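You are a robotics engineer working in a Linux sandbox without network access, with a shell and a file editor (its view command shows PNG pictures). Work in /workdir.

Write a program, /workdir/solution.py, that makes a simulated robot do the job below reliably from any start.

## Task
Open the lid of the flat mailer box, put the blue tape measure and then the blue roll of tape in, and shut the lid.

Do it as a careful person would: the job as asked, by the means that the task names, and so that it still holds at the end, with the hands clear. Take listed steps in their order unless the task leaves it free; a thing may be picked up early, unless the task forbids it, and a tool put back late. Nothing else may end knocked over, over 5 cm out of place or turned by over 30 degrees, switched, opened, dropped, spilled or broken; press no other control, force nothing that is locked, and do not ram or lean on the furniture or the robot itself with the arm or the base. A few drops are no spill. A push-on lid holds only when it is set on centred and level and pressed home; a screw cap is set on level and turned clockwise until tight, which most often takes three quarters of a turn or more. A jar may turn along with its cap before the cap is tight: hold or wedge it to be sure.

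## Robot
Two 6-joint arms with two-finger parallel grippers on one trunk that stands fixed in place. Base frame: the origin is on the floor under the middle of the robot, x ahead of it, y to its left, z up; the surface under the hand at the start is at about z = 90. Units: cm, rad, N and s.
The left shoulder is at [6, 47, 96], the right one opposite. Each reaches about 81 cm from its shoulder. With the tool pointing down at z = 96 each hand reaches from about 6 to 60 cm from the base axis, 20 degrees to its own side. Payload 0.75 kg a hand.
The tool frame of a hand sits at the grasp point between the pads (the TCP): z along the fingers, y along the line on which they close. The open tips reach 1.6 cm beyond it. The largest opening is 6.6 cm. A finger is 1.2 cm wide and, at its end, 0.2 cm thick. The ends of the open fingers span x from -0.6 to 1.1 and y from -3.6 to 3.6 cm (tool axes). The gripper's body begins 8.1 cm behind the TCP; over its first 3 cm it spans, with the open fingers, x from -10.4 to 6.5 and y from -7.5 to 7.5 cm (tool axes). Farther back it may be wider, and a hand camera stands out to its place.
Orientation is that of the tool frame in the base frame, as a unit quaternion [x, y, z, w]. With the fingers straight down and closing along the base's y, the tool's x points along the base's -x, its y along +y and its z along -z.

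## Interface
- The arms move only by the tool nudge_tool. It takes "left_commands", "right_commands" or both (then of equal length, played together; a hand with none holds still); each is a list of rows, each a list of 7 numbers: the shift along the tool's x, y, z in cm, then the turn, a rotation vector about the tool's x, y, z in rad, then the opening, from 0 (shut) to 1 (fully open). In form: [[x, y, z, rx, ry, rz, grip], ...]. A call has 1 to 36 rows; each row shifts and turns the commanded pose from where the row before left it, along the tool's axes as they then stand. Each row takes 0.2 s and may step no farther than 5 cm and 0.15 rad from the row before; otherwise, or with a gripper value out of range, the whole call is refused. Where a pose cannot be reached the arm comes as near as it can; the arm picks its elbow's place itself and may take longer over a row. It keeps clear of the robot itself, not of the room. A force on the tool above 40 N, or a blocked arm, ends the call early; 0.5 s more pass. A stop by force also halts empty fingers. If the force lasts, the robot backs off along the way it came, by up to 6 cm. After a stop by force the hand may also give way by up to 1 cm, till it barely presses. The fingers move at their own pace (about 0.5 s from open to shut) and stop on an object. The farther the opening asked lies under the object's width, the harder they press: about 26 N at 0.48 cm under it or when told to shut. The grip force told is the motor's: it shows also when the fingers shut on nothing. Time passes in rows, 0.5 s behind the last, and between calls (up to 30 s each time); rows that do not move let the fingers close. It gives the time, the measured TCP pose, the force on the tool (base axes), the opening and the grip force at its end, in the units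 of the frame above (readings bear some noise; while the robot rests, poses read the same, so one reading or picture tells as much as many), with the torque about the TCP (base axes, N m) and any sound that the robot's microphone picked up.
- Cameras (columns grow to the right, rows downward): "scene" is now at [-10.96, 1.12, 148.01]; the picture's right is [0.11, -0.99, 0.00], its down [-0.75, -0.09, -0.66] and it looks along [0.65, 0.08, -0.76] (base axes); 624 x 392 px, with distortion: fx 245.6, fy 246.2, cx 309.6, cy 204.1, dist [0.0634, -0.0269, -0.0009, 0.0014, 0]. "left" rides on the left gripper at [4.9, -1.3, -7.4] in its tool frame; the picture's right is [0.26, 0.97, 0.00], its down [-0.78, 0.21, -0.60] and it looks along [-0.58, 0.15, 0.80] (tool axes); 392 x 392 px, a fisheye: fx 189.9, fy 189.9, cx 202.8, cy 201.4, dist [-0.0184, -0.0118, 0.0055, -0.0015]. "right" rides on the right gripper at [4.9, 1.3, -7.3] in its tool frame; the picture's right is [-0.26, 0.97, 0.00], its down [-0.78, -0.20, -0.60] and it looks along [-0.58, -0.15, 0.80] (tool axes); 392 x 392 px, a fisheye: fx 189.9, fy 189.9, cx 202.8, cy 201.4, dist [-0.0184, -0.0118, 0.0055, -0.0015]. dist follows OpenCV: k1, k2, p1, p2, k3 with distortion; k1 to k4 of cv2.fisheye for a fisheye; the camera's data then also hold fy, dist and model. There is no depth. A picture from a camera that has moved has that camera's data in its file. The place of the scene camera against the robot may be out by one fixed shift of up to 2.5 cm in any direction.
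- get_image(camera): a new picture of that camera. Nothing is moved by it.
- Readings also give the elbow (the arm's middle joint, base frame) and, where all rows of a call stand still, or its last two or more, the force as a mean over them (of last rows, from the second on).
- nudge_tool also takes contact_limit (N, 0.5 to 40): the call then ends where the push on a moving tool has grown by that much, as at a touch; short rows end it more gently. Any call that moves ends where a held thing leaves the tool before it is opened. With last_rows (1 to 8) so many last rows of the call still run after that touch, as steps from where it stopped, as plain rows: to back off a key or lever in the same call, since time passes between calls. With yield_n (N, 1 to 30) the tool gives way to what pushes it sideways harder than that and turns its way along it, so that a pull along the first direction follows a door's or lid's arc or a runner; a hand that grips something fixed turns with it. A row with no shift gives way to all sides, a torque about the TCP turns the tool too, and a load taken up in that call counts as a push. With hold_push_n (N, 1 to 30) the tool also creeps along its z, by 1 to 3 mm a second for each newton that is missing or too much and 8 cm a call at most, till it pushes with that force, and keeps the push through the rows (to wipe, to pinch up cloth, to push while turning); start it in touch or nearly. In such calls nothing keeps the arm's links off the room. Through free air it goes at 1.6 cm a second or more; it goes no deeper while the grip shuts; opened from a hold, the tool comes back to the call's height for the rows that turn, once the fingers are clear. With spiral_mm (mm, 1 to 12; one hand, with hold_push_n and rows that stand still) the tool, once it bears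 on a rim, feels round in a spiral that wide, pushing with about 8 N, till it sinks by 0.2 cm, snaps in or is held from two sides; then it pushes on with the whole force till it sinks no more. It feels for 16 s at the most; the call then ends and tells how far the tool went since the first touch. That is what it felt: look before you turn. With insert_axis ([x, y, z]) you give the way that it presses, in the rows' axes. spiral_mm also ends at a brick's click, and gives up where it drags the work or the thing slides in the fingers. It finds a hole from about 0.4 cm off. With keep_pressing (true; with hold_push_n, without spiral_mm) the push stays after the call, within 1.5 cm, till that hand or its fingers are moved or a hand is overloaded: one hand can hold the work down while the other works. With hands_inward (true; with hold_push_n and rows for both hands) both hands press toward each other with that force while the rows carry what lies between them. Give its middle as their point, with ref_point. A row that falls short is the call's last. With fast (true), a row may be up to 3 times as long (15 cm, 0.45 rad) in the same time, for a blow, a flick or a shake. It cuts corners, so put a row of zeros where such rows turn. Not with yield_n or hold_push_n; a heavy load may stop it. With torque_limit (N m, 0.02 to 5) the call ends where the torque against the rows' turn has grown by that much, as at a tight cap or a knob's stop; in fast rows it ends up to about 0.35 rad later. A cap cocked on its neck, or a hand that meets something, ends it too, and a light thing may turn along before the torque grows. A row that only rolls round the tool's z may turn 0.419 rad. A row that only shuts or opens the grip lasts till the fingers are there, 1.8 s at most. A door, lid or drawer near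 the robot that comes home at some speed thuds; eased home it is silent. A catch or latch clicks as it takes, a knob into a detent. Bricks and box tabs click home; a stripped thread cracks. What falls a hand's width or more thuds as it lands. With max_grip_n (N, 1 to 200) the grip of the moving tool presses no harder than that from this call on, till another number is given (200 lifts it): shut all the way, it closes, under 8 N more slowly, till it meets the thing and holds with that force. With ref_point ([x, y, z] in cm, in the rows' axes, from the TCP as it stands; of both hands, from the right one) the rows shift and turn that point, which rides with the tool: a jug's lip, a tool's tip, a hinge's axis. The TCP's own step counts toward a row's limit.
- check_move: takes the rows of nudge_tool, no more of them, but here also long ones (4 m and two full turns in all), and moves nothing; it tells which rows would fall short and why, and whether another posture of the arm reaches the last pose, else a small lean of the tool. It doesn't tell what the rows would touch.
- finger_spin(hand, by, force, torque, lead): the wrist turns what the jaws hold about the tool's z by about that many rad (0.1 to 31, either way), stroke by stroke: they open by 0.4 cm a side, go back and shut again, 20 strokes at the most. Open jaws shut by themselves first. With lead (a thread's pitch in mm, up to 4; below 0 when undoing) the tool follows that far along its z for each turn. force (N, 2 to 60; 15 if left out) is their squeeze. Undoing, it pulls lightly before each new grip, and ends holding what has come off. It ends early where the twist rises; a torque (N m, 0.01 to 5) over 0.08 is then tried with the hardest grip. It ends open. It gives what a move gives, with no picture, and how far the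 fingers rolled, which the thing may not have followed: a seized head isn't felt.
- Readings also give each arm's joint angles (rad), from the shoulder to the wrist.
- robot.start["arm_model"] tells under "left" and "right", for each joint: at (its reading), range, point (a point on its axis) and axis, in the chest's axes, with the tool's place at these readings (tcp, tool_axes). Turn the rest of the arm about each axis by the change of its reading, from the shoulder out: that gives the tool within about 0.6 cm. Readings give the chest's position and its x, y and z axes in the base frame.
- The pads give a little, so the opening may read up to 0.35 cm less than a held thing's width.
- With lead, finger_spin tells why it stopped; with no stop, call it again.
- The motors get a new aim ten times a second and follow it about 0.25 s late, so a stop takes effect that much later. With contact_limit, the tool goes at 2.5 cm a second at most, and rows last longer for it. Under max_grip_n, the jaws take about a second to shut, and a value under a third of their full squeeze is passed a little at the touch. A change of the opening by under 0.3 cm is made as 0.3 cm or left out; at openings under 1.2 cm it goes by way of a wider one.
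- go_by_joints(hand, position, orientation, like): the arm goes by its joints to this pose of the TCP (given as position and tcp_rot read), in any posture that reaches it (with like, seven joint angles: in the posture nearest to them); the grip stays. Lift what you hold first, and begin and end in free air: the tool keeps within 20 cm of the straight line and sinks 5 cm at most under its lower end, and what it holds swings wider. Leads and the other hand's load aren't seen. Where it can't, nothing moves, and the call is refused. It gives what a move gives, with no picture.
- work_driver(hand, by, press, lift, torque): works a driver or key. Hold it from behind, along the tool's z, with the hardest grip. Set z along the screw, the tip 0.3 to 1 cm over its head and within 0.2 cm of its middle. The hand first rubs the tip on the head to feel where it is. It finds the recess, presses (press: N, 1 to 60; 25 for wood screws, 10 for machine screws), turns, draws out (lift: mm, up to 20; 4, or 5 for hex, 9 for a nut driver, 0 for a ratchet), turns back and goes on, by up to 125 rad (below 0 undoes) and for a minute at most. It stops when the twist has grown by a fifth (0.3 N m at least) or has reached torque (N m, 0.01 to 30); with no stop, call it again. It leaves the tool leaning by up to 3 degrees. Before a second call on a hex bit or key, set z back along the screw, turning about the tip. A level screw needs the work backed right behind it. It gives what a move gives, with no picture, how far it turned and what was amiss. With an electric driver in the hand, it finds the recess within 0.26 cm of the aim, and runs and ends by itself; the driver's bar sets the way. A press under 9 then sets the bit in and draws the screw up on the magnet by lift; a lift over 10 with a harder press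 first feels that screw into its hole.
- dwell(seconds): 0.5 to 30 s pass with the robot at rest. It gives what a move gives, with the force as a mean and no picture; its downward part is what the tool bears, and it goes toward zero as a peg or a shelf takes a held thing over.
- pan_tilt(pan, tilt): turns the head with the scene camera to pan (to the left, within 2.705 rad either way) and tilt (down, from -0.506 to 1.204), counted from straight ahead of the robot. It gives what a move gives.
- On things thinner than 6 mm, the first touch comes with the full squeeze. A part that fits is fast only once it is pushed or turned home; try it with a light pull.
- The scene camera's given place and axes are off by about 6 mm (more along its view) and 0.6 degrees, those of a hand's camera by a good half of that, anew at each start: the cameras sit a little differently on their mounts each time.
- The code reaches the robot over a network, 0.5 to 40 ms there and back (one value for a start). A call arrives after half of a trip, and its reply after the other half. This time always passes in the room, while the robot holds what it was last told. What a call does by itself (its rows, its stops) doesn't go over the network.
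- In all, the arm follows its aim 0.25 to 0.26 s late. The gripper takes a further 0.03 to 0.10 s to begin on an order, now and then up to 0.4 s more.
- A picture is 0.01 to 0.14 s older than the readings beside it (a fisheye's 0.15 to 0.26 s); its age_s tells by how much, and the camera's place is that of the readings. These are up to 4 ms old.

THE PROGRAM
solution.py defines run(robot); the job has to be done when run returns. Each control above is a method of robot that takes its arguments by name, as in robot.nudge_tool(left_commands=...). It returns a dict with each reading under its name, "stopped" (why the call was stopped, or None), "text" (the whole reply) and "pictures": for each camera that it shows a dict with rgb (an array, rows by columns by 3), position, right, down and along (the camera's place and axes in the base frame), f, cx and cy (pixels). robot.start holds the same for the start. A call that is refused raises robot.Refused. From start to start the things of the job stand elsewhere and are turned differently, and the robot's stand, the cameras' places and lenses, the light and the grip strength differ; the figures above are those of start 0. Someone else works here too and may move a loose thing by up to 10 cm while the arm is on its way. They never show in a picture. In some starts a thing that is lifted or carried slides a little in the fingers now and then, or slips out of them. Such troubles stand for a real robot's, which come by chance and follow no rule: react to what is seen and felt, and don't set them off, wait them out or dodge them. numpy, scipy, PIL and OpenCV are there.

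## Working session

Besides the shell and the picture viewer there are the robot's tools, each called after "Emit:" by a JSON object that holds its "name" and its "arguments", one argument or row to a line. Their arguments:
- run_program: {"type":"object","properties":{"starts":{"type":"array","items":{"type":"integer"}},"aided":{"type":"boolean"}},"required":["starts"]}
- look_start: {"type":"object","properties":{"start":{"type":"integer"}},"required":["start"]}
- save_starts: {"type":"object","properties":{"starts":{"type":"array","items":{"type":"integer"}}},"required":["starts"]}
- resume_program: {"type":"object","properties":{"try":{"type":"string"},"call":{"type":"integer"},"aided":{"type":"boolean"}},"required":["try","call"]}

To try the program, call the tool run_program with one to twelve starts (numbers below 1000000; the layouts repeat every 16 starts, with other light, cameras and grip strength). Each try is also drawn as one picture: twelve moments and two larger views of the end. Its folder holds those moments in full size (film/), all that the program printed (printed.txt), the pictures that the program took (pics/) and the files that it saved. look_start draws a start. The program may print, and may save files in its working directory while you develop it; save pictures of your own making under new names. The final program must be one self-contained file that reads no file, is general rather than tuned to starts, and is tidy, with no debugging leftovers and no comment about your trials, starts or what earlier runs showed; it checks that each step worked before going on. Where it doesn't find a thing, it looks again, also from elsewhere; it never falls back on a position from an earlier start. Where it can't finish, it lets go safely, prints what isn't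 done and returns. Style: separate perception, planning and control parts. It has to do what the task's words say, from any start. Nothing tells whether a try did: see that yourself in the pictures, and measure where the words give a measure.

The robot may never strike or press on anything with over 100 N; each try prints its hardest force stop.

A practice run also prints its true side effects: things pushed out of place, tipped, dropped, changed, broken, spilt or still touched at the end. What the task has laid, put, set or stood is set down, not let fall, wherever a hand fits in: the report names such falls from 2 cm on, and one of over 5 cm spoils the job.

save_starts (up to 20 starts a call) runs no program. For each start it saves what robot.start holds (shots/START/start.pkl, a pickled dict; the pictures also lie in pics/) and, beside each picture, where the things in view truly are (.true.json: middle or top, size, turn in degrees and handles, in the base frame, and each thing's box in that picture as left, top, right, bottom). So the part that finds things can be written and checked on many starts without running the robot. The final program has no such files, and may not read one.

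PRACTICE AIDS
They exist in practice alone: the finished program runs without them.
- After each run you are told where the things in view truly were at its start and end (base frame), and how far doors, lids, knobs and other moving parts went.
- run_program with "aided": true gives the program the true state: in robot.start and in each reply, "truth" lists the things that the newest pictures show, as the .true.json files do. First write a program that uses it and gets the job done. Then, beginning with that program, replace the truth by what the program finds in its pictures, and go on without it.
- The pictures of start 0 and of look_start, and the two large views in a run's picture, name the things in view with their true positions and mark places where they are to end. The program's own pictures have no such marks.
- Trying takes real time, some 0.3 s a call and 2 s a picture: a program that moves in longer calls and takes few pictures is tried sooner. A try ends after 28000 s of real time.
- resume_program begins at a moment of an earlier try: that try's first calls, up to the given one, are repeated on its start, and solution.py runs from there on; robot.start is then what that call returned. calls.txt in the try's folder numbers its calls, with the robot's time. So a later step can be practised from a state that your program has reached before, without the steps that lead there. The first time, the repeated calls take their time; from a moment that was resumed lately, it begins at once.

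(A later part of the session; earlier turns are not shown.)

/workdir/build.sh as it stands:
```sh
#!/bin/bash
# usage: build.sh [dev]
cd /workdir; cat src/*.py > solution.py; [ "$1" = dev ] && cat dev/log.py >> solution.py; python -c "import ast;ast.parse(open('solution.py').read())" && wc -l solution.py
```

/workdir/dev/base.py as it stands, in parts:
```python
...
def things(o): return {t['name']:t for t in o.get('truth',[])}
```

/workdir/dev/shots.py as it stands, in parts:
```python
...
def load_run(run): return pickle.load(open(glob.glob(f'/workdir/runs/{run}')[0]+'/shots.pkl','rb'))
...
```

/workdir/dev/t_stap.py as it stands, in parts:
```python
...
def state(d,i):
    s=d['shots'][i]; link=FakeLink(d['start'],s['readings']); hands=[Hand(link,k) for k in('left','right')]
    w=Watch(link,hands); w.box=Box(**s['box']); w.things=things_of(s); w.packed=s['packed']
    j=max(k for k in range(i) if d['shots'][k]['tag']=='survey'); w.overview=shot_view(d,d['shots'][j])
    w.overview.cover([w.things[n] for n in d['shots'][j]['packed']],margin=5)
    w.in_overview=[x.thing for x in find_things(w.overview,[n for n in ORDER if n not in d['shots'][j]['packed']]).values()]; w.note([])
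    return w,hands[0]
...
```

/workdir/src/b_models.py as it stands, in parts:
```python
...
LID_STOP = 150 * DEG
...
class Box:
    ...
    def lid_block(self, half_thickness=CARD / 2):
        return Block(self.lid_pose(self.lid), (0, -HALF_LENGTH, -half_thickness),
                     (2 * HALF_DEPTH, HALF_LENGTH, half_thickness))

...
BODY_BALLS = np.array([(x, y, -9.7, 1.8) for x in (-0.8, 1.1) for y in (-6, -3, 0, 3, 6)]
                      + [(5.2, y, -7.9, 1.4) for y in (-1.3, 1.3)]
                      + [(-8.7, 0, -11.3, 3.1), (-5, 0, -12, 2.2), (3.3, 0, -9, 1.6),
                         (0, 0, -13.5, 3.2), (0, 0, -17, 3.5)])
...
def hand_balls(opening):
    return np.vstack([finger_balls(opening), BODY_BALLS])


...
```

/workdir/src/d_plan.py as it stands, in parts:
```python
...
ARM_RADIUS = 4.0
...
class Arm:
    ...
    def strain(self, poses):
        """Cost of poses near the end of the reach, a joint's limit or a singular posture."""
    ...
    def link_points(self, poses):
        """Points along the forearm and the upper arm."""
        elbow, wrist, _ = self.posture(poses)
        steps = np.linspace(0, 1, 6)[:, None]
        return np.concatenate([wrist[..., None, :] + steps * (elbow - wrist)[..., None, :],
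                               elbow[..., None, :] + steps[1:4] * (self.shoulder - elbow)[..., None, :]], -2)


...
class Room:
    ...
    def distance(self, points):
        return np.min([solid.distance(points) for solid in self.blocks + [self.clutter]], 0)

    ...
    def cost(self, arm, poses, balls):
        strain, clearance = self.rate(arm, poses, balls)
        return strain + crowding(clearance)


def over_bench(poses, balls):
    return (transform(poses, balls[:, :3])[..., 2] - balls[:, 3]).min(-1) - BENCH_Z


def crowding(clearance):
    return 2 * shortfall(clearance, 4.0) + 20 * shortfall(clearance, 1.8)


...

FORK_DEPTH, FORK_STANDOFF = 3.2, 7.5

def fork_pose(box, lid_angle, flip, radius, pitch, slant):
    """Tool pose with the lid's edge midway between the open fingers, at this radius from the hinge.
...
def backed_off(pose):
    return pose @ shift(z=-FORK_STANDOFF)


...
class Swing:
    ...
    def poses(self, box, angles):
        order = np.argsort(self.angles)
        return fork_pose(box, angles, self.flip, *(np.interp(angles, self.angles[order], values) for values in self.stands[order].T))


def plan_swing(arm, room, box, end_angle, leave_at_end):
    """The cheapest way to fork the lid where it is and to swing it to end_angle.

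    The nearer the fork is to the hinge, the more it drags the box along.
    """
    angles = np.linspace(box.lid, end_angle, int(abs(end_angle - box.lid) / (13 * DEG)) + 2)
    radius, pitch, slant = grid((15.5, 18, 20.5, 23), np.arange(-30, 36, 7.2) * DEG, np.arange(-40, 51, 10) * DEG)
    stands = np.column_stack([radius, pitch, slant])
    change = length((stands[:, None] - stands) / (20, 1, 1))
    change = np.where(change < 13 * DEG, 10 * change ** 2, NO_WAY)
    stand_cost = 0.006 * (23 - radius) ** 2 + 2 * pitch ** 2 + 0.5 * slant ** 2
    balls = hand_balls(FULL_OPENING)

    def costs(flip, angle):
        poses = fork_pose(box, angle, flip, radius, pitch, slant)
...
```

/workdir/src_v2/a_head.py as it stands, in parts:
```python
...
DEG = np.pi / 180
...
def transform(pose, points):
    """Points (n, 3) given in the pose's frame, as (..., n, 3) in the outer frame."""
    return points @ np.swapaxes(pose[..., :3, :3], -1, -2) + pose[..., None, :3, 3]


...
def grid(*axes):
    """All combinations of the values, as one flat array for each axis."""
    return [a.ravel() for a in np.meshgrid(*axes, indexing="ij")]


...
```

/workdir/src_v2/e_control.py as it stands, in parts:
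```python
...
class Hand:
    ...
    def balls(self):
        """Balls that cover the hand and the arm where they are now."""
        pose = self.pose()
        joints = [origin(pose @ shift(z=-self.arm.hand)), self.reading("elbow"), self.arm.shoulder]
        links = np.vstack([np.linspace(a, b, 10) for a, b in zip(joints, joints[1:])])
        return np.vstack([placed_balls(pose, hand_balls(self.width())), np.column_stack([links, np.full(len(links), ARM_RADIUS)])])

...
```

View /workdir/dev/m0.png

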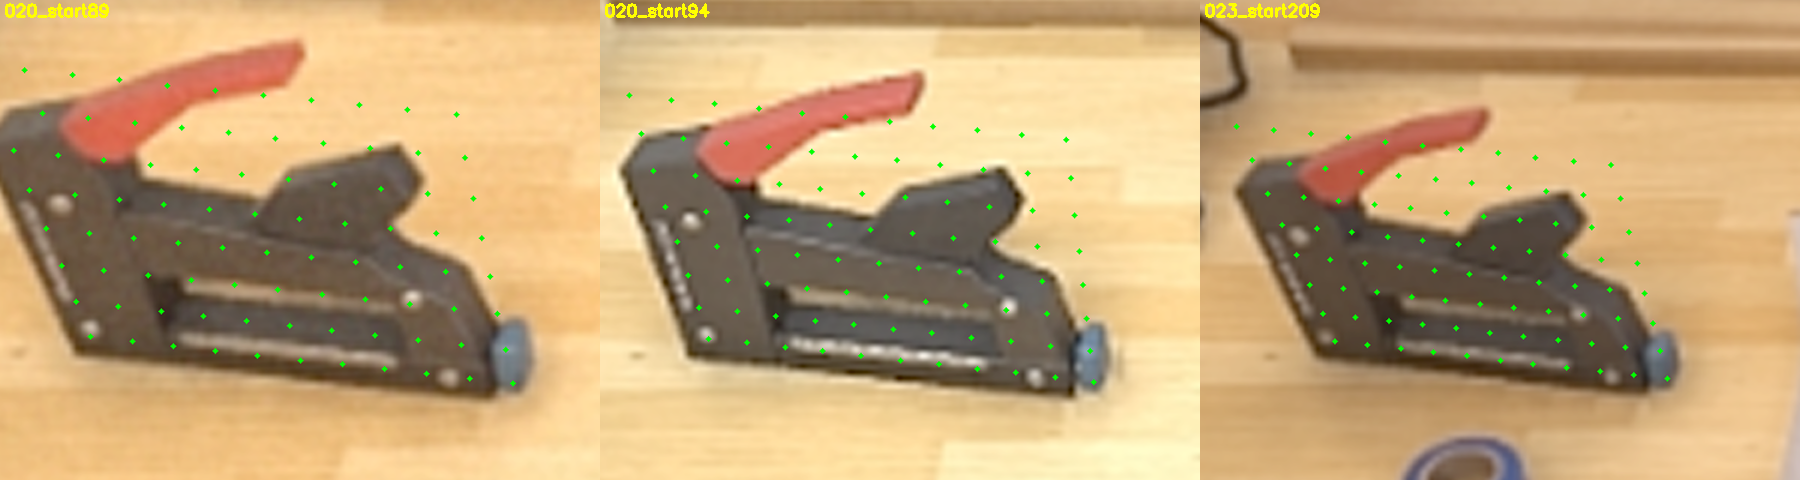

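```bash
cd /workdir && sed -i 's/FORK_DEPTH, FORK_STANDOFF = 3.2, 7.5/FORK_DEPTH, FORK_STANDOFF = 3.2, 6.5/' src/d_plan.py && cd dev && cat > t_sw2.py <<'EOF'
from t_stap import *
for run in sys.argv[1:]:
    d=load_run(run); S=d['shots']
    i=max(k for k,s in enumerate(S) if s['box'] and s['box']['lid']>145*DEG)
    for (w,h),end in((state(d,6),LID_STOP),(state(d,i),0.0)):
        room=w.room(lid=False); box=w.box; sw=plan_swing(h.arm,room,box,end,True); print(run,'flip %.0f'%sw.flip,*(sw.stands/(1,DEG,DEG)).T.round().astype(int))
        A=np.linspace(box.lid,end,31); P=sw.poses(box,A); P=np.concatenate([P,backed_off(P[[0,-1]])]); A=np.append(A/DEG,[-1,-2]); balls=hand_balls(6.6)
        names=['hinge','front','end','flap','behind',*w.things,'clutter']; o=[]
        for n,s in zip(names,room.blocks+[room.clutter]):
            c=s.distance(transform(P,balls[:,:3]))-balls[:,3]; a,k=np.unravel_index(c.argmin(),c.shape); L=s.distance(h.arm.link_points(P)).min()-ARM_RADIUS
            if min(c.min(),L)<3.5: o.append(f'{n[:5]} {c.min():.1f} @{A[a]:.0f} b{k-36} link {L:.1f}')
        print('   ',*o,'bench %.1f'%over_bench(P,BODY_BALLS).min(),sep=' | ')
EOF
python t_sw2.py 019_start85 023_start209 020_start82 021_start92 020_start95 019_start90 020_start89
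```

```text
019_start85 flip 3 [16 16 18 20 20 20 20 20 20 20 20 20 18] [ 35  28  20  13   6  -1  -1  -1  -8 -16 -23 -30 -30] [10  0  0  0  0  0  0  0  0  0  0  0  0]
    | flap 3.4 @0 b11 link 11.2 | tape  1.2 @0 b-5 link 10.1 | clutt 2.8 @0 b12 link 10.6 | bench 7.4
019_start85 flip 0 [20 20 23 23 23 23 23 23 23 23 23 23 23] [-16  -8  -8  -8  -1  -1  -1  -1  -1  -1  -1  -1   6] [10 10 10 10 10 10 10 10 10 10 10 10 10]
    | bench 2.2
023_start209 flip 0 [16 18 18 20 20 20 20 20 20 20 20 20 18] [28 20 20 13  6 -1 -1 -1 -1 -1 -1 -1 -1] [10 10 10 10 10 10 10 10 10 10 10 20 20]
    | flap 1.5 @0 b12 link 10.9 | clutt 2.0 @15 b5 link 5.6 | bench 6.2
023_start209 flip 0 [18 20 20 20 20 20 20 20 20 20 18 18 16] [-1 -1 -1 -1 -1 -1 -1 -1 -1 -1  6  6  6] [20 20 20 10  0  0  0  0  0  0  0  0  0]
    | flap 2.0 @0 b12 link 12.9 | clutt 2.1 @-2 b10 link 3.3 | bench 2.2
020_start82 flip 3 [18 18 20 23 23 23 23 23 23 23 23 23 23] [ 35  28  20  13   6  -1  -1  -1  -1  -8 -16 -23 -30] [  0   0   0   0   0   0   0   0   0   0   0 -10 -10]
    | behin 2.3 @0 b12 link 11.7 | tape  1.6 @0 b9 link 9.5 | clutt 2.2 @-1 b12 link 5.7 | bench 7.6
020_start82 flip 0 [20 23 23 23 23 23 23 23 23 23 23 23 20] [-8 -8 -1 -1 -1 -1 -1 -1 -1 -1 -1 -1  6] [10 10 10 10 10 10 10 10 10 10 10 10 10]
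    | flap 2.5 @0 b12 link 13.6 | bench 2.2
021_start92 flip 0 [20 20 23 23 23 23 23 23 23 23 23 23 23] [13  6  6 -1 -1 -1 -1 -1 -1 -1 -1 -1 -1] [10 10 10 10 10 10 10 10 10 10 10 10 20]
    | flap 2.6 @0 b12 link 13.5 | roll  1.6 @0 b0 link 9.1 | clutt 2.3 @-1 b10 link 4.4 | bench 3.5
021_start92 flip 0 [23 23 23 23 23 23 23 23 23 23 23 23 20] [-8 -8 -1 -1 -1 -1 -1 -1 -1 -1 -1 -1  6] [20 10 10 10 10 10 10 10 10 10 10 10 10]
    | flap 2.5 @0 b12 link 13.6 | bench 2.2
020_start95 flip 3 [16 16 18 20 23 23 23 23 23 23 23 23 23] [ 35  28  20  13   6  -1  -1  -1  -1  -8 -16 -23 -30] [  0   0   0   0   0   0   0   0   0   0   0 -10 -10]
    | clutt 0.4 @-1 b13 link 1.6 | bench 7.6
020_start95 flip 0 [20 20 20 20 20 20 20 20 20 20 18 18 16] [-8 -1 -1 -1 -1 -1 -1 -1 -1 -1 -1 -1  6] [0 0 0 0 0 0 0 0 0 0 0 0 0]
    | flap 2.0 @0 b12 link 12.9 | roll  3.3 @0 b-36 link 19.0 | clutt 3.4 @-2 b10 link 4.9 | bench 2.2
019_start90 flip 0 [23 23 23 23 23 23 23 23 23 23 23 23 23] [13  6  6 -1 -1 -1 -1 -1 -1 -1 -1 -1 -8] [20 20 10 10 10 10 10 10 10 10 10 10 10]
    | flap 2.7 @0 b12 link 12.2 | roll  2.2 @0 b0 link 7.4 | clutt 2.9 @-1 b10 link 4.1 | bench 3.3
019_start90 flip 0 [23 23 23 23 23 23 23 23 23 23 23 23 23] [-8 -1 -1 -1 -1 -1 -1 -1 -1 -1  6  6  6] [10 10 10 10 10 10 10 10 10 10 10 20 20]
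    | flap 2.5 @0 b12 link 12.3 | clutt 2.2 @-2 b10 link 4.7 | bench 2.1
020_start89 flip 3 [16 18 20 23 23 23 23 23 23 23 23 23 23] [ 28  20  13   6  -1  -1  -1  -1  -1  -8 -16 -23 -30] [  0   0   0   0   0   0   0   0   0   0   0 -10 -10]
    | clutt 3.6 @-1 b16 link 2.7 | bench 6.3
020_start89 flip 0 [23 23 23 23 23 23 23 23 23 23 23 23 23] [-8 -1 -1 -1 -1 -1 -1 -1 -1 -1 -1  6  6] [10 10 10 10 10 10 10 10 10 10 20 20 20]
    | flap 2.5 @0 b12 link 12.3 | clutt 2.1 @-2 b5 link 2.0 | bench 2.1
```

```bash
cd /workdir/dev && cat > t_sw3.py <<'EOF'
from t_stap import *
for run in sys.argv[1:]:
    d=load_run(run); w,h=state(d,6); room=w.room(lid=False); box=w.box; balls=hand_balls(6.6); print(run,box,[(t.x,t.y) for t in w.things.values()])
    names=['hinge','front','end','flap','behind',*w.things,'clutter']
    for flip in (0,np.pi):
        for r in (13,15.5,18,20.5,23,25.5):
            p,s=grid(np.arange(-30,50,7.2)*DEG,np.arange(-40,51,10)*DEG); P=fork_pose(box,0.0,flip,r,p,s)
            lid=box.lid_block(2.0); br=(lid.distance(transform(P,BODY_BALLS[:,:3]))-BODY_BALLS[:,3]).min(-1)
            c=2*(room.cost(h.arm,P,balls)+crowding(br+1)+2*p**2+.5*s**2)+room.cost(h.arm,backed_off(P),balls); k=c.argmin(); Q=np.array([P[k],backed_off(P[k])])
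            print(' flip %.0f r %4.1f cost %6.1f p %3.0f s %3.0f strain %.1f lid %.1f'%(flip,r,c[k],p[k]/DEG,s[k]/DEG,h.arm.strain(Q).max(),br[k]),*[f'{n[:5]} {x}' for n,o in zip(names,room.blocks+[room.clutter]) for x in [np.minimum((o.distance(transform(Q,balls[:,:3]))-balls[:,3]).min(-1),o.distance(h.arm.link_points(Q)).min(-1)-4).round(1)] if x.min()<3.5])
EOF
python t_sw3.py 019_start85 020_start95 023_start209
```

```text
019_start85 Box(x=np.float64(43.55810694776362), y=np.float64(-9.766514709728412), heading=np.float64(0.13367303374459577), lid=np.float64(0.0), z=np.float64(90.0)) [(np.float64(43.03860102651187), np.float64(19.891541666484976))]
 flip 0 r 13.0 cost    4.8 p  49 s  10 strain 0.5 lid 1.8 tape  [3.3 5.4]
 flip 0 r 15.5 cost    5.7 p  49 s  10 strain 0.7 lid 1.8 tape  [2.8 4.5]
 flip 0 r 18.0 cost    6.4 p  49 s  10 strain 0.9 lid 1.8 tape  [2.6 4.4]
 flip 0 r 20.5 cost    6.9 p  49 s  10 strain 1.0 lid 1.8 tape  [2.7 4.3]
 flip 0 r 23.0 cost    7.2 p  49 s  10 strain 1.2 lid 1.8 tape  [2.9 4.7] clutt [3.2 3.3]
 flip 0 r 25.5 cost   16.5 p  49 s  10 strain 1.3 lid 1.8 front [1.3 3.5] clutt [1.8 1. ]
 flip 3 r 13.0 cost    3.1 p  42 s   0 strain 0.0 lid 1.8 tape  [2.5 4.3]
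 flip 3 r 15.5 cost    3.8 p  49 s -10 strain 0.0 lid 1.8 tape  [2.7 4.4] clutt [5.4 3.4]
 flip 3 r 18.0 cost    3.9 p  49 s -10 strain 0.0 lid 1.8 tape  [2.6 4.3] clutt [4.7 3. ]
 flip 3 r 20.5 cost    4.0 p  49 s   0 strain 0.0 lid 1.5 tape  [2.6 4.3] clutt [4.1 3.3]
 flip 3 r 23.0 cost    4.9 p  42 s  10 strain 0.0 lid 0.7 tape  [1.9 3.6] clutt [2.5 2.2]
 flip 3 r 25.5 cost    9.7 p  49 s  10 strain 0.0 lid 0.5 front [1.8 3.9] behin [3.  6.7] clutt [1.9 1.3]
020_start95 Box(x=np.float64(47.63404216659947), y=np.float64(-15.498190397709463), heading=np.float64(-0.09940220035314543), lid=np.float64(0.0), z=np.float64(90.0)) [(np.float64(50.51193326115608), np.float64(21.33679634332657)), (np.float64(32.314641617465085), np.float64(25.5872937624736))]
 flip 0 r 13.0 cost    8.8 p  49 s  10 strain 1.9 lid 1.8
 flip 0 r 15.5 cost    8.4 p  49 s  10 strain 1.8 lid 1.8
 flip 0 r 18.0 cost    9.1 p  49 s  10 strain 2.0 lid 1.8 clutt [3.7 3.4]
 flip 0 r 20.5 cost   17.7 p  49 s  20 strain 1.4 lid -0.0 clutt [3.3 3.8]
 flip 0 r 23.0 cost   22.9 p  49 s  20 strain 3.4 lid -0.0 clutt [2.4 2.1]
 flip 0 r 25.5 cost  100.7 p  49 s  30 strain 2.5 lid -1.8 front [1.5 4.9] clutt [2.7 2.5]
 flip 3 r 13.0 cost    3.0 p  42 s   0 strain 0.0 lid 1.8 clutt [4.5 2.1]
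 flip 3 r 15.5 cost    3.2 p  42 s   0 strain 0.1 lid 1.8 clutt [3.3 2.6]
 flip 3 r 18.0 cost    4.0 p  42 s  10 strain 0.0 lid 0.7 clutt [3.3 2.2]
 flip 3 r 20.5 cost   14.5 p  42 s  10 strain 1.3 lid 0.7 behin [1.8 4.2] clutt [1.8 0.8]
 flip 3 r 23.0 cost   34.8 p  42 s  20 strain 0.7 lid -0.5 behin [1.5 5.3] clutt [1.8 1.2]
 flip 3 r 25.5 cost   77.1 p  35 s  30 strain 0.0 lid -1.1 front [1.9 5.5] behin [1.8 7. ] clutt [ 1.5 -0. ]
023_start209 Box(x=np.float64(42.78328848290979), y=np.float64(-4.295226884056361), heading=np.float64(-0.04488503564374498), lid=np.float64(0.00287722123883526), z=np.float64(90.0)) [(np.float64(43.606625938415526), np.float64(32.26453895568848)), (np.float64(33.858804226505306), np.float64(32.16404707170893))]
 flip 0 r 13.0 cost    3.5 p  13 s   0 strain 0.6 lid 3.7 flap [1.9 6.3] roll  [3.7 3.1] tape  [2.5 3.3] clutt [3. 2.]
 flip 0 r 15.5 cost    9.8 p  28 s  10 strain 2.1 lid 2.6 flap [1.5 6.8] clutt [3.  2.5]
 flip 0 r 18.0 cost   17.8 p  28 s  10 strain 2.4 lid 2.6 flap [1.9 6.7] clutt [2.1 0.7]
 flip 0 r 20.5 cost   20.1 p  28 s  20 strain 1.6 lid 0.5 flap [1.6 4.6] clutt [1.3 0.8]
 flip 0 r 23.0 cost   69.0 p  13 s  30 strain 0.0 lid -0.4 flap [1.7 1.5] roll  [5.  2.6] tape  [4.9 3. ] clutt [0.3 0.2]
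 flip 0 r 25.5 cost  209.0 p   6 s  40 strain 0.3 lid -2.4 front [1.4 6.1] flap [ 3.9 -0.6] roll  [4.7 1.1] tape  [2.9 1.7] clutt [0.2 0.2]
 flip 3 r 13.0 cost    3.1 p  42 s -10 strain 0.0 lid 1.8 clutt [3.1 2.3]
 flip 3 r 15.5 cost    3.5 p  49 s   0 strain 0.0 lid 1.5
 flip 3 r 18.0 cost    5.0 p  49 s   0 strain 0.0 lid 1.5 clutt [1.9 2.3]
 flip 3 r 20.5 cost   10.9 p  49 s  10 strain 0.0 lid 0.4 behin [3.2 5.3] clutt [1.3 2.3]
 flip 3 r 23.0 cost   39.6 p  49 s  10 strain 0.0 lid 0.4 behin [0.7 3.2] clutt [0.4 0.9]
 flip 3 r 25.5 cost   64.3 p  49 s  20 strain 0.0 lid -0.7 front [2.1 4.6] behin [0.5 4.3] clutt [0.7 1.2]
```

```bash
cd /workdir && sed -i 's/np.arange(-30, 36, 7.2) \* DEG/np.arange(-30, 43, 7.2) * DEG/' src/d_plan.py && cd dev && python t_sw2.py 019_start85 023_start209 020_start82 021_start92 020_start95 020_start94 020_start93 | cut -c1-190
```

```text
019_start85 flip 3 [20 20 23 23 23 23 23 23 23 23 23 20 18] [ 42  35  28  20  13   6  -1  -1  -8 -16 -23 -30 -30] [0 0 0 0 0 0 0 0 0 0 0 0 0]
    | tape  1.9 @0 b-7 link 11.4 | clutt 1.9 @-1 b12 link 4.5 | bench 8.9
019_start85 flip 0 [20 20 23 23 23 23 23 23 23 23 23 23 23] [-16  -8  -8  -8  -1  -1  -1  -1  -1  -1  -1  -1   6] [10 10 10 10 10 10 10 10 10 10 10 10 10]
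    | bench 2.2
023_start209 flip 3 [16 16 18 20 23 23 23 23 23 23 23 23 23] [ 42  35  28  20  13   6  -1  -1  -1  -8 -16 -23 -30] [0 0 0 0 0 0 0 0 0 0 0 0 0]
    | clutt 1.7 @-1 b12 link 4.4 | bench 8.9
023_start209 flip 0 [18 20 20 20 20 20 20 20 20 20 18 18 16] [-1 -1 -1 -1 -1 -1 -1 -1 -1 -1  6  6  6] [20 20 20 10  0  0  0  0  0  0  0  0  0]
    | flap 2.0 @0 b12 link 12.9 | clutt 2.1 @-2 b10 link 3.3 | bench 2.2
020_start82 flip 3 [18 18 20 23 23 23 23 23 23 23 23 23 23] [ 35  28  20  13   6  -1  -1  -1  -1  -8 -16 -23 -30] [  0   0   0   0   0   0   0   0   0   0   0 -10 -10]
    | behin 2.3 @0 b12 link 11.7 | tape  1.6 @0 b9 link 9.5 | clutt 2.2 @-1 b12 link 5.7 | bench 7.6
020_start82 flip 0 [20 23 23 23 23 23 23 23 23 23 23 23 20] [-8 -8 -1 -1 -1 -1 -1 -1 -1 -1 -1 -1  6] [10 10 10 10 10 10 10 10 10 10 10 10 10]
    | flap 2.5 @0 b12 link 13.6 | bench 2.2
021_start92 flip 0 [20 20 23 23 23 23 23 23 23 23 23 23 23] [13  6  6 -1 -1 -1 -1 -1 -1 -1 -1 -1 -1] [10 10 10 10 10 10 10 10 10 10 10 10 20]
    | flap 2.6 @0 b12 link 13.5 | roll  1.6 @0 b0 link 9.1 | clutt 2.3 @-1 b10 link 4.4 | bench 3.5
021_start92 flip 0 [23 23 23 23 23 23 23 23 23 23 23 23 20] [-8 -8 -1 -1 -1 -1 -1 -1 -1 -1 -1 -1  6] [20 10 10 10 10 10 10 10 10 10 10 10 10]
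    | flap 2.5 @0 b12 link 13.6 | bench 2.2
020_start95 flip 3 [16 18 20 23 23 23 23 23 23 23 23 23 23] [ 42  35  28  20  13   6  -1  -1  -1  -8 -16 -23 -30] [  0   0   0   0   0   0   0   0   0   0   0 -10 -10]
    | clutt 2.6 @-1 b4 link 3.3 | bench 8.9
020_start95 flip 0 [20 20 20 20 20 20 20 20 20 20 18 18 16] [-8 -1 -1 -1 -1 -1 -1 -1 -1 -1 -1 -1  6] [0 0 0 0 0 0 0 0 0 0 0 0 0]
    | flap 2.0 @0 b12 link 12.9 | roll  3.3 @0 b-36 link 19.0 | clutt 3.4 @-2 b10 link 4.9 | bench 2.2
020_start94 flip 0 [23 23 23 23 23 23 23 23 23 23 23 23 23] [ 6  6 -1 -1 -1 -1 -1 -1 -1 -1 -1 -8 -8] [20 20 20 10 10 10 10 10 10 10 10 10 10]
    | flap 2.5 @0 b12 link 12.3 | roll  2.3 @-1 b0 link 5.7 | clutt 1.7 @-1 b10 link 3.3 | bench 2.1
020_start94 flip 0 [23 23 23 23 23 23 23 23 23 23 23 23 23] [-8 -8 -8 -1 -1 -1 -1 -1 -1 -1  6  6  6] [10 10 10 10 10 10 10 10 10 10 10 20 20]
    | flap 2.5 @0 b12 link 12.3 | clutt 2.6 @-2 b10 link 4.6 | bench 2.1
020_start93 flip 3 [16 18 20 23 23 23 23 23 23 23 23 23 23] [ 28  20  13   6  -1  -1  -1  -1  -1  -8 -16 -23 -30] [0 0 0 0 0 0 0 0 0 0 0 0 0]
    | clutt 2.1 @-1 b12 link 4.8 | bench 6.3
020_start93 flip 0 [23 23 23 23 23 23 23 23 23 23 23 23 23] [-8 -8 -1 -1 -1 -1 -1 -1 -1 -1  6  6  6] [10 10 10 10 10 10 10 10 10 10 10 20 20]
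    | flap 2.5 @0 b12 link 12.3 | clutt 1.9 @-2 b10 link 4.6 | bench 2.1
```

```bash
cd /workdir && ./build.sh dev
```

```text
1646 solution.py
```

Emit:
{"name": "run_program", "arguments": {
  "starts": [209,229,223,221,217,222],
  "aided": true
}}

```text
start 209: the program ran to its end; ended at 267 s after 115 calls; force stops 0; side effects: none; picture: runs/024_start209/film.png
truly, at the start (base frame, cm): white-lined mailer box lid middle [42.8, -4.5, 99.0], turned to -0.0 degrees (shut 0.0, open 150.0); tape measure middle [33.9, 31.7, 93.3], turned 115.0 degrees; white-lined mailer box middle [42.8, -4.5, 94.4], turned 87.0 degrees; insulating tape roll middle [43.9, 31.7, 90.9], turned -40.0 degrees; staple gun lever middle [54.8, 35.6, 103.2], turned to -0.0 degrees (shut 0.0, open 22.0); cable reel fourth socket flap middle [56.8, 64.4, 106.4], turned to 0.0 degrees (shut 0.0, open 95.0); cable reel first socket flap middle [60.4, 60.3, 109.6], turned to 0.0 degrees (shut 0.0, open 95.0); tape gun middle [42.6, -69.9, 93.3], turned -86.0 degrees; staple gun middle [54.5, 33.6, 96.1], turned -99.0 degrees; tape gun tape roll middle [49.8, -63.8, 92.8], turned to 0.1 degrees (shut 0.0, open 360.0); white-lined mailer box end flap middle [32.4, 19.4, 94.6], turned to 43.0 degrees (shut 0.0, open 120.0); cable reel third socket flap middle [58.8, 62.0, 100.9], turned to -0.0 degrees (shut 0.0, open 95.0); cable reel second socket flap middle [62.5, 58.0, 104.1], turned to -0.0 degrees (shut 0.0, open 95.0); tape gun middle [63.8, -48.6, 93.3], turned -112.0 degrees; staple gun magazine slider middle [52.9, 23.4, 91.6], slid to 0.0 (shut 0.0, open 9.0); cable reel drum middle [65.4, 66.3, 105.2], turned to 0.0 degrees (shut 0.0, open 360.0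)
truly, at the end (base frame, cm): white-lined mailer box lid middle [44.3, -5.7, 99.0], turned to -0.0 degrees (shut 0.0, open 150.0); tape measure middle [40.2, -3.2, 93.7], turned 105.0 degrees; white-lined mailer box middle [44.3, -5.7, 94.4], turned 83.0 degrees; insulating tape roll middle [41.7, 5.2, 91.3], turned -83.0 degrees; staple gun lever middle [54.8, 35.6, 103.2], turned to -0.0 degrees (shut 0.0, open 22.0); marker cap middle [42.8, -86.0, 91.0], turned -84.0 degrees; sachet middle [42.8, -94.5, 90.8]; cable reel fourth socket flap middle [56.8, 64.4, 106.4], turned to 0.0 degrees (shut 0.0, open 95.0); cable reel first socket flap middle [60.4, 60.3, 109.6], turned to 0.0 degrees (shut 0.0, open 95.0); staple gun middle [54.5, 33.6, 96.1], turned -99.0 degrees; tape gun middle [42.6, -69.9, 93.3], turned -86.0 degrees; cable reel third socket flap middle [58.8, 62.0, 100.9], turned to -0.0 degrees (shut 0.0, open 95.0); white-lined mailer box end flap middle [35.6, 18.8, 94.6], turned to 43.0 degrees (shut 0.0, open 120.0); tape gun pressure roller middle [47.0, -75.3, 93.6], turned to -0.0 degrees (shut 0.0, open 360.0); sachet middle [36.4, -111.4, 90.8]; cable reel second socket flap middle [62.5, 58.0, 104.1], turned to -0.0 degrees (shut 0.0, open 95.0)
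truly, parts that move: white-lined mailer box lid turns from 0 (shut) to 150 (open) degrees: -0 at the start, -0 to 150 on the way, -0 at the end; staple gun lever turns from 0 (shut) to 22 (open) degrees: -0 at the start, -0 to -0 on the way, -0 at the end; cable reel fourth socket flap turns from 0 (shut) to 95 (open) degrees: 0 at the start, 0 to 0 on the way, 0 at the end; cable reel first socket flap turns from 0 (shut) to 95 (open) degrees: 0 at the start, 0 to 0 on the way, 0 at the end; tape gun tape roll turns from 0 (shut) to 360 (open) degrees: 0.1 at the start, 0.1 to 0.1 on the way, 0.1 at the end; white-lined mailer box end flap turns from 0 (shut) to 120 (open) degrees: 43 at the start, 43 to 43 on the way, 43 at the end; cable reel third socket flap turns from 0 (shut) to 95 (open) degrees: -0 at the start, -0 to -0 on the way, -0 at the end; cable reel second socket flap turns from 0 (shut) to 95 (open) degrees: -0 at the start, -0 to -0 on the way, -0 at the end
Done: both things are in the box, and its lid is shut.

start 229: the program ran to its end; ended at 349 s after 150 calls; force stops 1, the hardest at 40 N; side effects: none; picture: runs/024_start229/film.png
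truly, at the start (base frame, cm): white-lined mailer box lid middle [43.7, -9.6, 99.0], turned to -0.0 degrees (shut 0.0, open 150.0); tape measure middle [42.6, 19.8, 93.3], turned 93.0 degrees; white-lined mailer box middle [43.7, -9.6, 94.4], turned 97.0 degrees; insulating tape roll middle [50.4, 23.1, 90.9], turned -23.0 degrees; staple gun lever middle [59.8, 35.6, 103.2], turned to -0.0 degrees (shut 0.0, open 22.0); tape gun middle [47.6, -69.9, 93.3], turned -86.0 degrees; cable reel fourth socket flap middle [61.8, 64.4, 106.4], turned to 0.0 degrees (shut 0.0, open 95.0); tape gun tape roll middle [54.8, -63.8, 92.8], turned to 0.1 degrees (shut 0.0, open 360.0); staple gun middle [59.5, 33.6, 96.1], turned -99.0 degrees; cable reel first socket flap middle [65.4, 60.3, 109.6], turned to 0.0 degrees (shut 0.0, open 95.0); cable reel third socket flap middle [63.8, 62.0, 100.9], turned to -0.0 degrees (shut 0.0, open 95.0); cable reel second socket flap middle [67.5, 58.0, 104.1], turned to -0.0 degrees (shut 0.0, open 95.0); white-lined mailer box end flap middle [29.3, 12.1, 94.6], turned to 43.0 degrees (shut 0.0, open 120.0); tape gun pressure roller middle [52.0, -75.3, 93.6], turned to -0.0 degrees (shut 0.0, open 360.0); staple gun magazine slider middle [57.9, 23.4, 91.6], slid to 0.0 (shut 0.0, open 9.0); tape gun middle [68.8, -48.6, 93.3], turned -112.0 degrees
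truly, at the end (base frame, cm): white-lined mailer box lid middle [44.5, -10.2, 99.0], turned to -0.0 degrees (shut 0.0, open 150.0); tape measure middle [36.1, 3.7, 93.7], turned -97.0 degrees; white-lined mailer box middle [44.5, -10.2, 94.4], turned 95.0 degrees; insulating tape roll middle [47.9, 0.7, 91.3], turned -47.0 degrees; staple gun lever middle [59.8, 35.6, 103.2], turned to -0.0 degrees (shut 0.0, open 22.0); marker cap middle [47.8, -86.0, 91.0], turned -84.0 degrees; sachet middle [47.8, -94.5, 90.8]; cable reel fourth socket flap middle [61.8, 64.4, 106.4], turned to 0.0 degrees (shut 0.0, open 95.0); staple gun middle [59.5, 33.6, 96.1], turned -99.0 degrees; tape gun middle [47.6, -69.9, 93.3], turned -86.0 degrees; cable reel first socket flap middle [65.4, 60.3, 109.6], turned to 0.0 degrees (shut 0.0, open 95.0); sachet middle [41.4, -111.4, 90.8]; cable reel third socket flap middle [63.8, 62.0, 100.9], turned to -0.0 degrees (shut 0.0, open 95.0); tape gun pressure roller middle [52.0, -75.3, 93.6], turned to -0.0 degrees (shut 0.0, open 360.0); cable reel second socket flap middle [67.5, 58.0, 104.1], turned to -0.0 degrees (shut 0.0, open 95.0); white-lined mailer box end flap middle [30.7, 11.9, 94.6], turned to 43.0 degrees (shut 0.0, open 120.0)
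truly, parts that move: white-lined mailer box lid turns from 0 (shut) to 150 (open) degrees: -0 at the start, -0 to 150 on the way, -0 at the end; staple gun lever turns from 0 (shut) to 22 (open) degrees: -0 at the start, -0 to -0 on the way, -0 at the end; cable reel fourth socket flap turns from 0 (shut) to 95 (open) degrees: 0 at the start, 0 to 0 on the way, 0 at the end; tape gun tape roll turns from 0 (shut) to 360 (open) degrees: 0.1 at the start, 0.1 to 0.1 on the way, 0.1 at the end; cable reel first socket flap turns from 0 (shut) to 95 (open) degrees: 0 at the start, 0 to 0 on the way, 0 at the end; cable reel third socket flap turns from 0 (shut) to 95 (open) degrees: -0 at the start, -0 to -0 on the way, -0 at the end; cable reel second socket flap turns from 0 (shut) to 95 (open) degrees: -0 at the start, -0 to -0 on the way, -0 at the end; white-lined mailer box end flap turns from 0 (shut) to 120 (open) degrees: 43 at the start, 43 to 43 on the way, 43 at the end
Trying the tape measure again: the left hand was stopped: stopped in row 31 (left hand): the force on the tool passed its limit at 40 N (the readings are from after the stop); the commanded pose is now the measured one.
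Done: both things are in the box, and its lid is shut.

start 223: the program ran to its end; ended at 307 s after 132 calls; force stops 1, the hardest at 40 N; side effects: none; picture: runs/024_start223/film.png
truly, at the start (base frame, cm): white-lined mailer box lid middle [47.4, -15.6, 99.0], turned to -0.0 degrees (shut 0.0, open 150.0); tape measure middle [32.2, 25.4, 93.3], turned 56.0 degrees; white-lined mailer box middle [47.4, -15.6, 94.4], turned 84.0 degrees; insulating tape roll middle [50.3, 21.1, 90.9], turned 92.0 degrees; cable reel fourth socket flap middle [61.8, 54.4, 106.4], turned to 0.0 degrees (shut 0.0, open 95.0); cable reel first socket flap middle [65.4, 50.3, 109.6], turned to 0.0 degrees (shut 0.0, open 95.0); cable reel third socket flap middle [63.8, 52.0, 100.9], turned to -0.0 degrees (shut 0.0, open 95.0); staple gun lever middle [59.8, 25.6, 103.2], turned to -0.0 degrees (shut 0.0, open 22.0); cable reel second socket flap middle [67.5, 48.0, 104.1], turned to -0.0 degrees (shut 0.0, open 95.0); order box long front flap middle [65.4, -30.0, 104.6], turned to 108.0 degrees (shut 0.0, open 190.0); staple gun middle [59.5, 23.6, 96.1], turned -99.0 degrees; cable reel drum middle [70.4, 56.3, 105.2], turned to 0.0 degrees (shut 0.0, open 360.0); tape gun middle [47.6, -79.9, 93.3], turned -86.0 degrees; tape gun tape roll middle [54.8, -73.8, 92.8], turned to 0.1 degrees (shut 0.0, open 360.0); white-lined mailer box end flap middle [38.2, 8.7, 94.6], turned to 43.0 degrees (shut 0.0, open 120.0)
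truly, at the end (base frame, cm): white-lined mailer box lid middle [49.6, -19.3, 99.0], turned to -0.0 degrees (shut 0.0, open 150.0); tape measure middle [45.3, -10.4, 93.7], turned 113.0 degrees; white-lined mailer box middle [49.6, -19.3, 94.4], turned 79.0 degrees; insulating tape roll middle [51.9, -5.4, 91.3], turned 29.0 degrees; cable reel fourth socket flap middle [61.8, 54.4, 106.4], turned to 0.0 degrees (shut 0.0, open 95.0); tape gun middle [47.6, -79.9, 93.3], turned -86.0 degrees; cable reel first socket flap middle [65.4, 50.3, 109.6], turned to 0.0 degrees (shut 0.0, open 95.0); marker cap middle [47.8, -96.0, 91.0], turned -84.0 degrees; cable reel third socket flap middle [63.8, 52.0, 100.9], turned to -0.0 degrees (shut 0.0, open 95.0); tape gun pressure roller middle [52.0, -85.3, 93.6], turned to -0.0 degrees (shut 0.0, open 360.0); staple gun lever middle [59.8, 25.6, 103.2], turned to -0.0 degrees (shut 0.0, open 22.0); cable reel second socket flap middle [67.5, 48.0, 104.1], turned to -0.0 degrees (shut 0.0, open 95.0); marker pen middle [53.2, -95.4, 90.8], turned -84.0 degrees; staple gun middle [59.5, 23.6, 96.1], turned -99.0 degrees; tape gun tape roll middle [54.8, -73.8, 92.8], turned to 0.1 degrees (shut 0.0, open 360.0); cable reel drum middle [70.4, 56.3, 105.2], turned to 0.0 degrees (shut 0.0, open 360.0)
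truly, parts that move: white-lined mailer box lid turns from 0 (shut) to 150 (open) degrees: -0 at the start, -0 to 150 on the way, -0 at the end; cable reel fourth socket flap turns from 0 (shut) to 95 (open) degrees: 0 at the start, 0 to 0 on the way, 0 at the end; cable reel first socket flap turns from 0 (shut) to 95 (open) degrees: 0 at the start, 0 to 0 on the way, 0 at the end; cable reel third socket flap turns from 0 (shut) to 95 (open) degrees: -0 at the start, -0 to -0 on the way, -0 at the end; staple gun lever turns from 0 (shut) to 22 (open) degrees: -0 at the start, -0 to -0 on the way, -0 at the end; cable reel second socket flap turns from 0 (shut) to 95 (open) degrees: -0 at the start, -0 to -0 on the way, -0 at the end; order box long front flap turns from 0 (shut) to 190 (open) degrees: 108 at the start, 108 to 108 on the way, 108 at the end; cable reel drum turns from 0 (shut) to 360 (open) degrees: 0 at the start, 0 to 0 on the way, 0 at the end
Trying the lid again: the left hand was stopped: stopped in row 3 (left hand): the force on the tool passed its limit at 40 N (the readings are from after the stop); the commanded pose is now the measured one.
Done: both things are in the box, and its lid is shut.

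start 221: the program ran to its end; ended at 267 s after 115 calls; force stops 0; side effects: none; picture: runs/024_start221/film.png
truly, at the start (base frame, cm): white-lined mailer box lid middle [37.5, -19.1, 99.0], turned to -0.0 degrees (shut 0.0, open 150.0); tape measure middle [34.9, 27.7, 93.3], turned -54.0 degrees; white-lined mailer box middle [37.5, -19.1, 94.4], turned 84.0 degrees; insulating tape roll middle [46.2, 11.1, 90.9], turned 102.0 degrees; cable reel fourth socket flap middle [56.8, 54.4, 106.4], turned to 0.0 degrees (shut 0.0, open 95.0); cable reel first socket flap middle [60.4, 50.3, 109.6], turned to 0.0 degrees (shut 0.0, open 95.0); cable reel third socket flap middle [58.8, 52.0, 100.9], turned to -0.0 degrees (shut 0.0, open 95.0); cable reel second socket flap middle [62.5, 48.0, 104.1], turned to -0.0 degrees (shut 0.0, open 95.0); staple gun lever middle [54.8, 25.6, 103.2], turned to -0.0 degrees (shut 0.0, open 22.0); order box long front flap middle [60.4, -30.0, 104.6], turned to 108.0 degrees (shut 0.0, open 190.0); cable reel drum middle [65.4, 56.3, 105.2], turned to 0.0 degrees (shut 0.0, open 360.0); staple gun middle [54.5, 23.6, 96.1], turned -99.0 degrees; tape gun tape roll middle [49.8, -73.8, 92.8], turned to 0.1 degrees (shut 0.0, open 360.0); tape gun middle [42.6, -79.9, 93.3], turned -86.0 degrees; tape gun middle [63.8, -58.6, 93.3], turned -112.0 degrees; order box short right flap middle [70.0, -42.7, 104.2], turned to 102.0 degrees (shut 0.0, open 190.0)
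truly, at the end (base frame, cm): white-lined mailer box lid middle [38.9, -19.4, 99.0], turned to -0.0 degrees (shut 0.0, open 150.0); tape measure middle [37.4, -13.3, 93.7], turned -71.0 degrees; white-lined mailer box middle [38.9, -19.4, 94.4], turned 81.0 degrees; insulating tape roll middle [36.6, -4.7, 91.3], turned 56.0 degrees; cable reel fourth socket flap middle [56.8, 54.4, 106.4], turned to 0.0 degrees (shut 0.0, open 95.0); tape gun middle [42.6, -79.9, 93.3], turned -86.0 degrees; cable reel first socket flap middle [60.4, 50.3, 109.6], turned to 0.0 degrees (shut 0.0, open 95.0); cable reel third socket flap middle [58.8, 52.0, 100.9], turned to -0.0 degrees (shut 0.0, open 95.0); tape gun pressure roller middle [47.0, -85.3, 93.6], turned to -0.0 degrees (shut 0.0, open 360.0); cable reel second socket flap middle [62.5, 48.0, 104.1], turned to -0.0 degrees (shut 0.0, open 95.0); staple gun lever middle [54.8, 25.6, 103.2], turned to -0.0 degrees (shut 0.0, open 22.0); sachet middle [42.8, -104.5, 90.8]; cable reel drum middle [65.4, 56.3, 105.2], turned to 0.0 degrees (shut 0.0, open 360.0); tape gun tape roll middle [49.8, -73.8, 92.8], turned to 0.1 degrees (shut 0.0, open 360.0); staple gun middle [54.5, 23.6, 96.1], turned -99.0 degrees; cable reel middle [65.8, 56.7, 105.8], turned -48.0 degrees
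truly, parts that move: white-lined mailer box lid turns from 0 (shut) to 150 (open) degrees: -0 at the start, -0 to 150 on the way, -0 at the end; cable reel fourth socket flap turns from 0 (shut) to 95 (open) degrees: 0 at the start, 0 to 0 on the way, 0 at the end; cable reel first socket flap turns from 0 (shut) to 95 (open) degrees: 0 at the start, 0 to 0 on the way, 0 at the end; cable reel third socket flap turns from 0 (shut) to 95 (open) degrees: -0 at the start, -0 to -0 on the way, -0 at the end; cable reel second socket flap turns from 0 (shut) to 95 (open) degrees: -0 at the start, -0 to -0 on the way, -0 at the end; staple gun lever turns from 0 (shut) to 22 (open) degrees: -0 at the start, -0 to -0 on the way, -0 at the end; order box long front flap turns from 0 (shut) to 190 (open) degrees: 108 at the start, 108 to 108 on the way, 108 at the end; cable reel drum turns from 0 (shut) to 360 (open) degrees: 0 at the start, 0 to 0 on the way, 0 at the end
Done: both things are in the box, and its lid is shut.

start 217: the program ran to its end; ended at 310 s after 139 calls; force stops 0; side effects: none; picture: runs/024_start217/film.png
truly, at the start (base frame, cm): white-lined mailer box lid middle [42.3, -16.0, 99.0], turned to -0.0 degrees (shut 0.0, open 150.0); tape measure middle [31.4, 27.3, 93.3], turned 10.0 degrees; white-lined mailer box middle [42.3, -16.0, 94.4], turned 85.0 degrees; insulating tape roll middle [30.2, 19.9, 90.9], turned 92.0 degrees; cable reel fourth socket flap middle [56.8, 59.4, 106.4], turned to 0.0 degrees (shut 0.0, open 95.0); cable reel first socket flap middle [60.4, 55.3, 109.6], turned to 0.0 degrees (shut 0.0, open 95.0); staple gun lever middle [54.8, 30.6, 103.2], turned to -0.0 degrees (shut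 0.0, open 22.0); cable reel third socket flap middle [58.8, 57.0, 100.9], turned to -0.0 degrees (shut 0.0, open 95.0); cable reel second socket flap middle [62.5, 53.0, 104.1], turned to -0.0 degrees (shut 0.0, open 95.0); staple gun middle [54.5, 28.6, 96.1], turned -99.0 degrees; tape gun middle [42.6, -74.9, 93.3], turned -86.0 degrees; tape gun tape roll middle [49.8, -68.8, 92.8], turned to 0.1 degrees (shut 0.0, open 360.0); order box long front flap middle [60.4, -25.0, 104.6], turned to 108.0 degrees (shut 0.0, open 190.0); cable reel drum middle [65.4, 61.3, 105.2], turned to 0.0 degrees (shut 0.0, open 360.0); tape gun middle [63.8, -53.6, 93.3], turned -112.0 degrees; order box short right flap middle [70.0, -37.7, 104.2], turned to 102.0 degrees (shut 0.0, open 190.0)
truly, at the end (base frame, cm): white-lined mailer box lid middle [43.3, -16.2, 99.0], turned to -0.0 degrees (shut 0.0, open 150.0); tape measure middle [42.9, -9.4, 93.7], turned -54.0 degrees; white-lined mailer box middle [43.3, -16.2, 94.4], turned 82.0 degrees; insulating tape roll middle [41.7, -2.0, 91.3], turned 70.0 degrees; cable reel fourth socket flap middle [56.8, 59.4, 106.4], turned to 0.0 degrees (shut 0.0, open 95.0); marker cap middle [42.8, -91.0, 91.0], turned -84.0 degrees; cable reel first socket flap middle [60.4, 55.3, 109.6], turned to 0.0 degrees (shut 0.0, open 95.0); staple gun lever middle [54.8, 30.6, 103.2], turned to -0.0 degrees (shut 0.0, open 22.0); tape gun middle [42.6, -74.9, 93.3], turned -86.0 degrees; cable reel third socket flap middle [58.8, 57.0, 100.9], turned to -0.0 degrees (shut 0.0, open 95.0); sachet middle [42.8, -99.5, 90.8]; tape gun pressure roller middle [47.0, -80.3, 93.6], turned to -0.0 degrees (shut 0.0, open 360.0); cable reel second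 socket flap middle [62.5, 53.0, 104.1], turned to -0.0 degrees (shut 0.0, open 95.0); staple gun middle [54.5, 28.6, 96.1], turned -99.0 degrees; marker pen middle [48.2, -90.4, 90.8], turned -84.0 degrees; cable reel drum middle [65.4, 61.3, 105.2], turned to 0.0 degrees (shut 0.0, open 360.0)
truly, parts that move: white-lined mailer box lid turns from 0 (shut) to 150 (open) degrees: -0 at the start, -0 to 150 on the way, -0 at the end; cable reel fourth socket flap turns from 0 (shut) to 95 (open) degrees: 0 at the start, 0 to 0 on the way, 0 at the end; cable reel first socket flap turns from 0 (shut) to 95 (open) degrees: 0 at the start, 0 to 0 on the way, 0 at the end; staple gun lever turns from 0 (shut) to 22 (open) degrees: -0 at the start, -0 to -0 on the way, -0 at the end; cable reel third socket flap turns from 0 (shut) to 95 (open) degrees: -0 at the start, -0 to -0 on the way, -0 at the end; cable reel second socket flap turns from 0 (shut) to 95 (open) degrees: -0 at the start, -0 to -0 on the way, -0 at the end; tape gun tape roll turns from 0 (shut) to 360 (open) degrees: 0.1 at the start, 0.1 to 0.1 on the way, 0.1 at the end; order box long front flap turns from 0 (shut) to 190 (open) degrees: 108 at the start, 108 to 108 on the way, 108 at the end
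Trying the roll of tape again: the left hand was stopped: stopped in row 4 (left hand): the held thing left the tool; the commanded pose is now the measured one.
Done: both things are in the box, and its lid is shut.

start 222: the program ran to its end; ended at 272 s after 116 calls; force stops 0; side effects: none; picture: runs/024_start222/film.png
truly, at the start (base frame, cm): white-lined mailer box lid middle [40.4, -26.0, 99.0], turned to -0.0 degrees (shut 0.0, open 150.0); tape measure middle [28.7, 27.4, 93.3], turned 39.0 degrees; white-lined mailer box middle [40.4, -26.0, 94.4], turned 87.0 degrees; insulating tape roll middle [38.9, 6.2, 90.9], turned -142.0 degrees; cable reel fourth socket flap middle [56.8, 49.4, 106.4], turned to 0.0 degrees (shut 0.0, open 95.0); cable reel first socket flap middle [60.4, 45.3, 109.6], turned to 0.0 degrees (shut 0.0, open 95.0); cable reel third socket flap middle [58.8, 47.0, 100.9], turned to -0.0 degrees (shut 0.0, open 95.0); order box long front flap middle [60.4, -35.0, 104.6], turned to 108.0 degrees (shut 0.0, open 190.0); cable reel second socket flap middle [62.5, 43.0, 104.1], turned to -0.0 degrees (shut 0.0, open 95.0); cable reel drum middle [65.4, 51.3, 105.2], turned to 0.0 degrees (shut 0.0, open 360.0); staple gun lever middle [54.8, 20.6, 103.2], turned to -0.0 degrees (shut 0.0, open 22.0); cable reel middle [65.8, 51.7, 105.8], turned -48.0 degrees; order box short right flap middle [70.0, -47.7, 104.2], turned to 102.0 degrees (shut 0.0, open 190.0); staple gun middle [54.5, 18.6, 96.1], turned -99.0 degrees; tape gun middle [63.8, -63.6, 93.3], turned -112.0 degrees; tape gun tape roll middle [49.8, -78.8, 92.8], turned to 0.1 degrees (shut 0.0, open 360.0)
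truly, at the end (base frame, cm): white-lined mailer box lid middle [39.9, -26.0, 99.0], turned to -0.0 degrees (shut 0.0, open 150.0); tape measure middle [33.5, -13.7, 93.7], turned -100.0 degrees; white-lined mailer box middle [39.9, -26.0, 94.4], turned 88.0 degrees; insulating tape roll middle [44.0, -11.3, 91.3], turned -123.0 degrees; cable reel fourth socket flap middle [56.8, 49.4, 106.4], turned to 0.0 degrees (shut 0.0, open 95.0); tape gun middle [42.6, -84.9, 93.3], turned -86.0 degrees; cable reel first socket flap middle [60.4, 45.3, 109.6], turned to 0.0 degrees (shut 0.0, open 95.0); cable reel third socket flap middle [58.8, 47.0, 100.9], turned to -0.0 degrees (shut 0.0, open 95.0); tape gun pressure roller middle [47.0, -90.3, 93.6], turned to -0.0 degrees (shut 0.0, open 360.0); cable reel second socket flap middle [62.5, 43.0, 104.1], turned to -0.0 degrees (shut 0.0, open 95.0); tape gun tape roll middle [49.8, -78.8, 92.8], turned to 0.1 degrees (shut 0.0, open 360.0); cable reel drum middle [65.4, 51.3, 105.2], turned to 0.0 degrees (shut 0.0, open 360.0); sachet middle [42.8, -109.5, 90.8]; staple gun lever middle [54.8, 20.6, 103.2], turned to -0.0 degrees (shut 0.0, open 22.0); cable reel middle [65.8, 51.7, 105.8], turned -48.0 degrees; staple gun middle [54.5, 18.6, 96.1], turned -99.0 degrees
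truly, parts that move: white-lined mailer box lid turns from 0 (shut) to 150 (open) degrees: -0 at the start, -0 to 150 on the way, -0 at the end; cable reel fourth socket flap turns from 0 (shut) to 95 (open) degrees: 0 at the start, 0 to 0 on the way, 0 at the end; cable reel first socket flap turns from 0 (shut) to 95 (open) degrees: 0 at the start, 0 to 0 on the way, 0 at the end; cable reel third socket flap turns from 0 (shut) to 95 (open) degrees: -0 at the start, -0 to -0 on the way, -0 at the end; order box long front flap turns from 0 (shut) to 190 (open) degrees: 108 at the start, 108 to 108 on the way, 108 at the end; cable reel second socket flap turns from 0 (shut) to 95 (open) degrees: -0 at the start, -0 to -0 on the way, -0 at the end; cable reel drum turns from 0 (shut) to 360 (open) degrees: 0 at the start, 0 to 0 on the way, 0 at the end; staple gun lever turns from 0 (shut) to 22 (open) degrees: -0 at the start, -0 to -0 on the way, -0 at the end
Done: both things are in the box, and its lid is shut.
```

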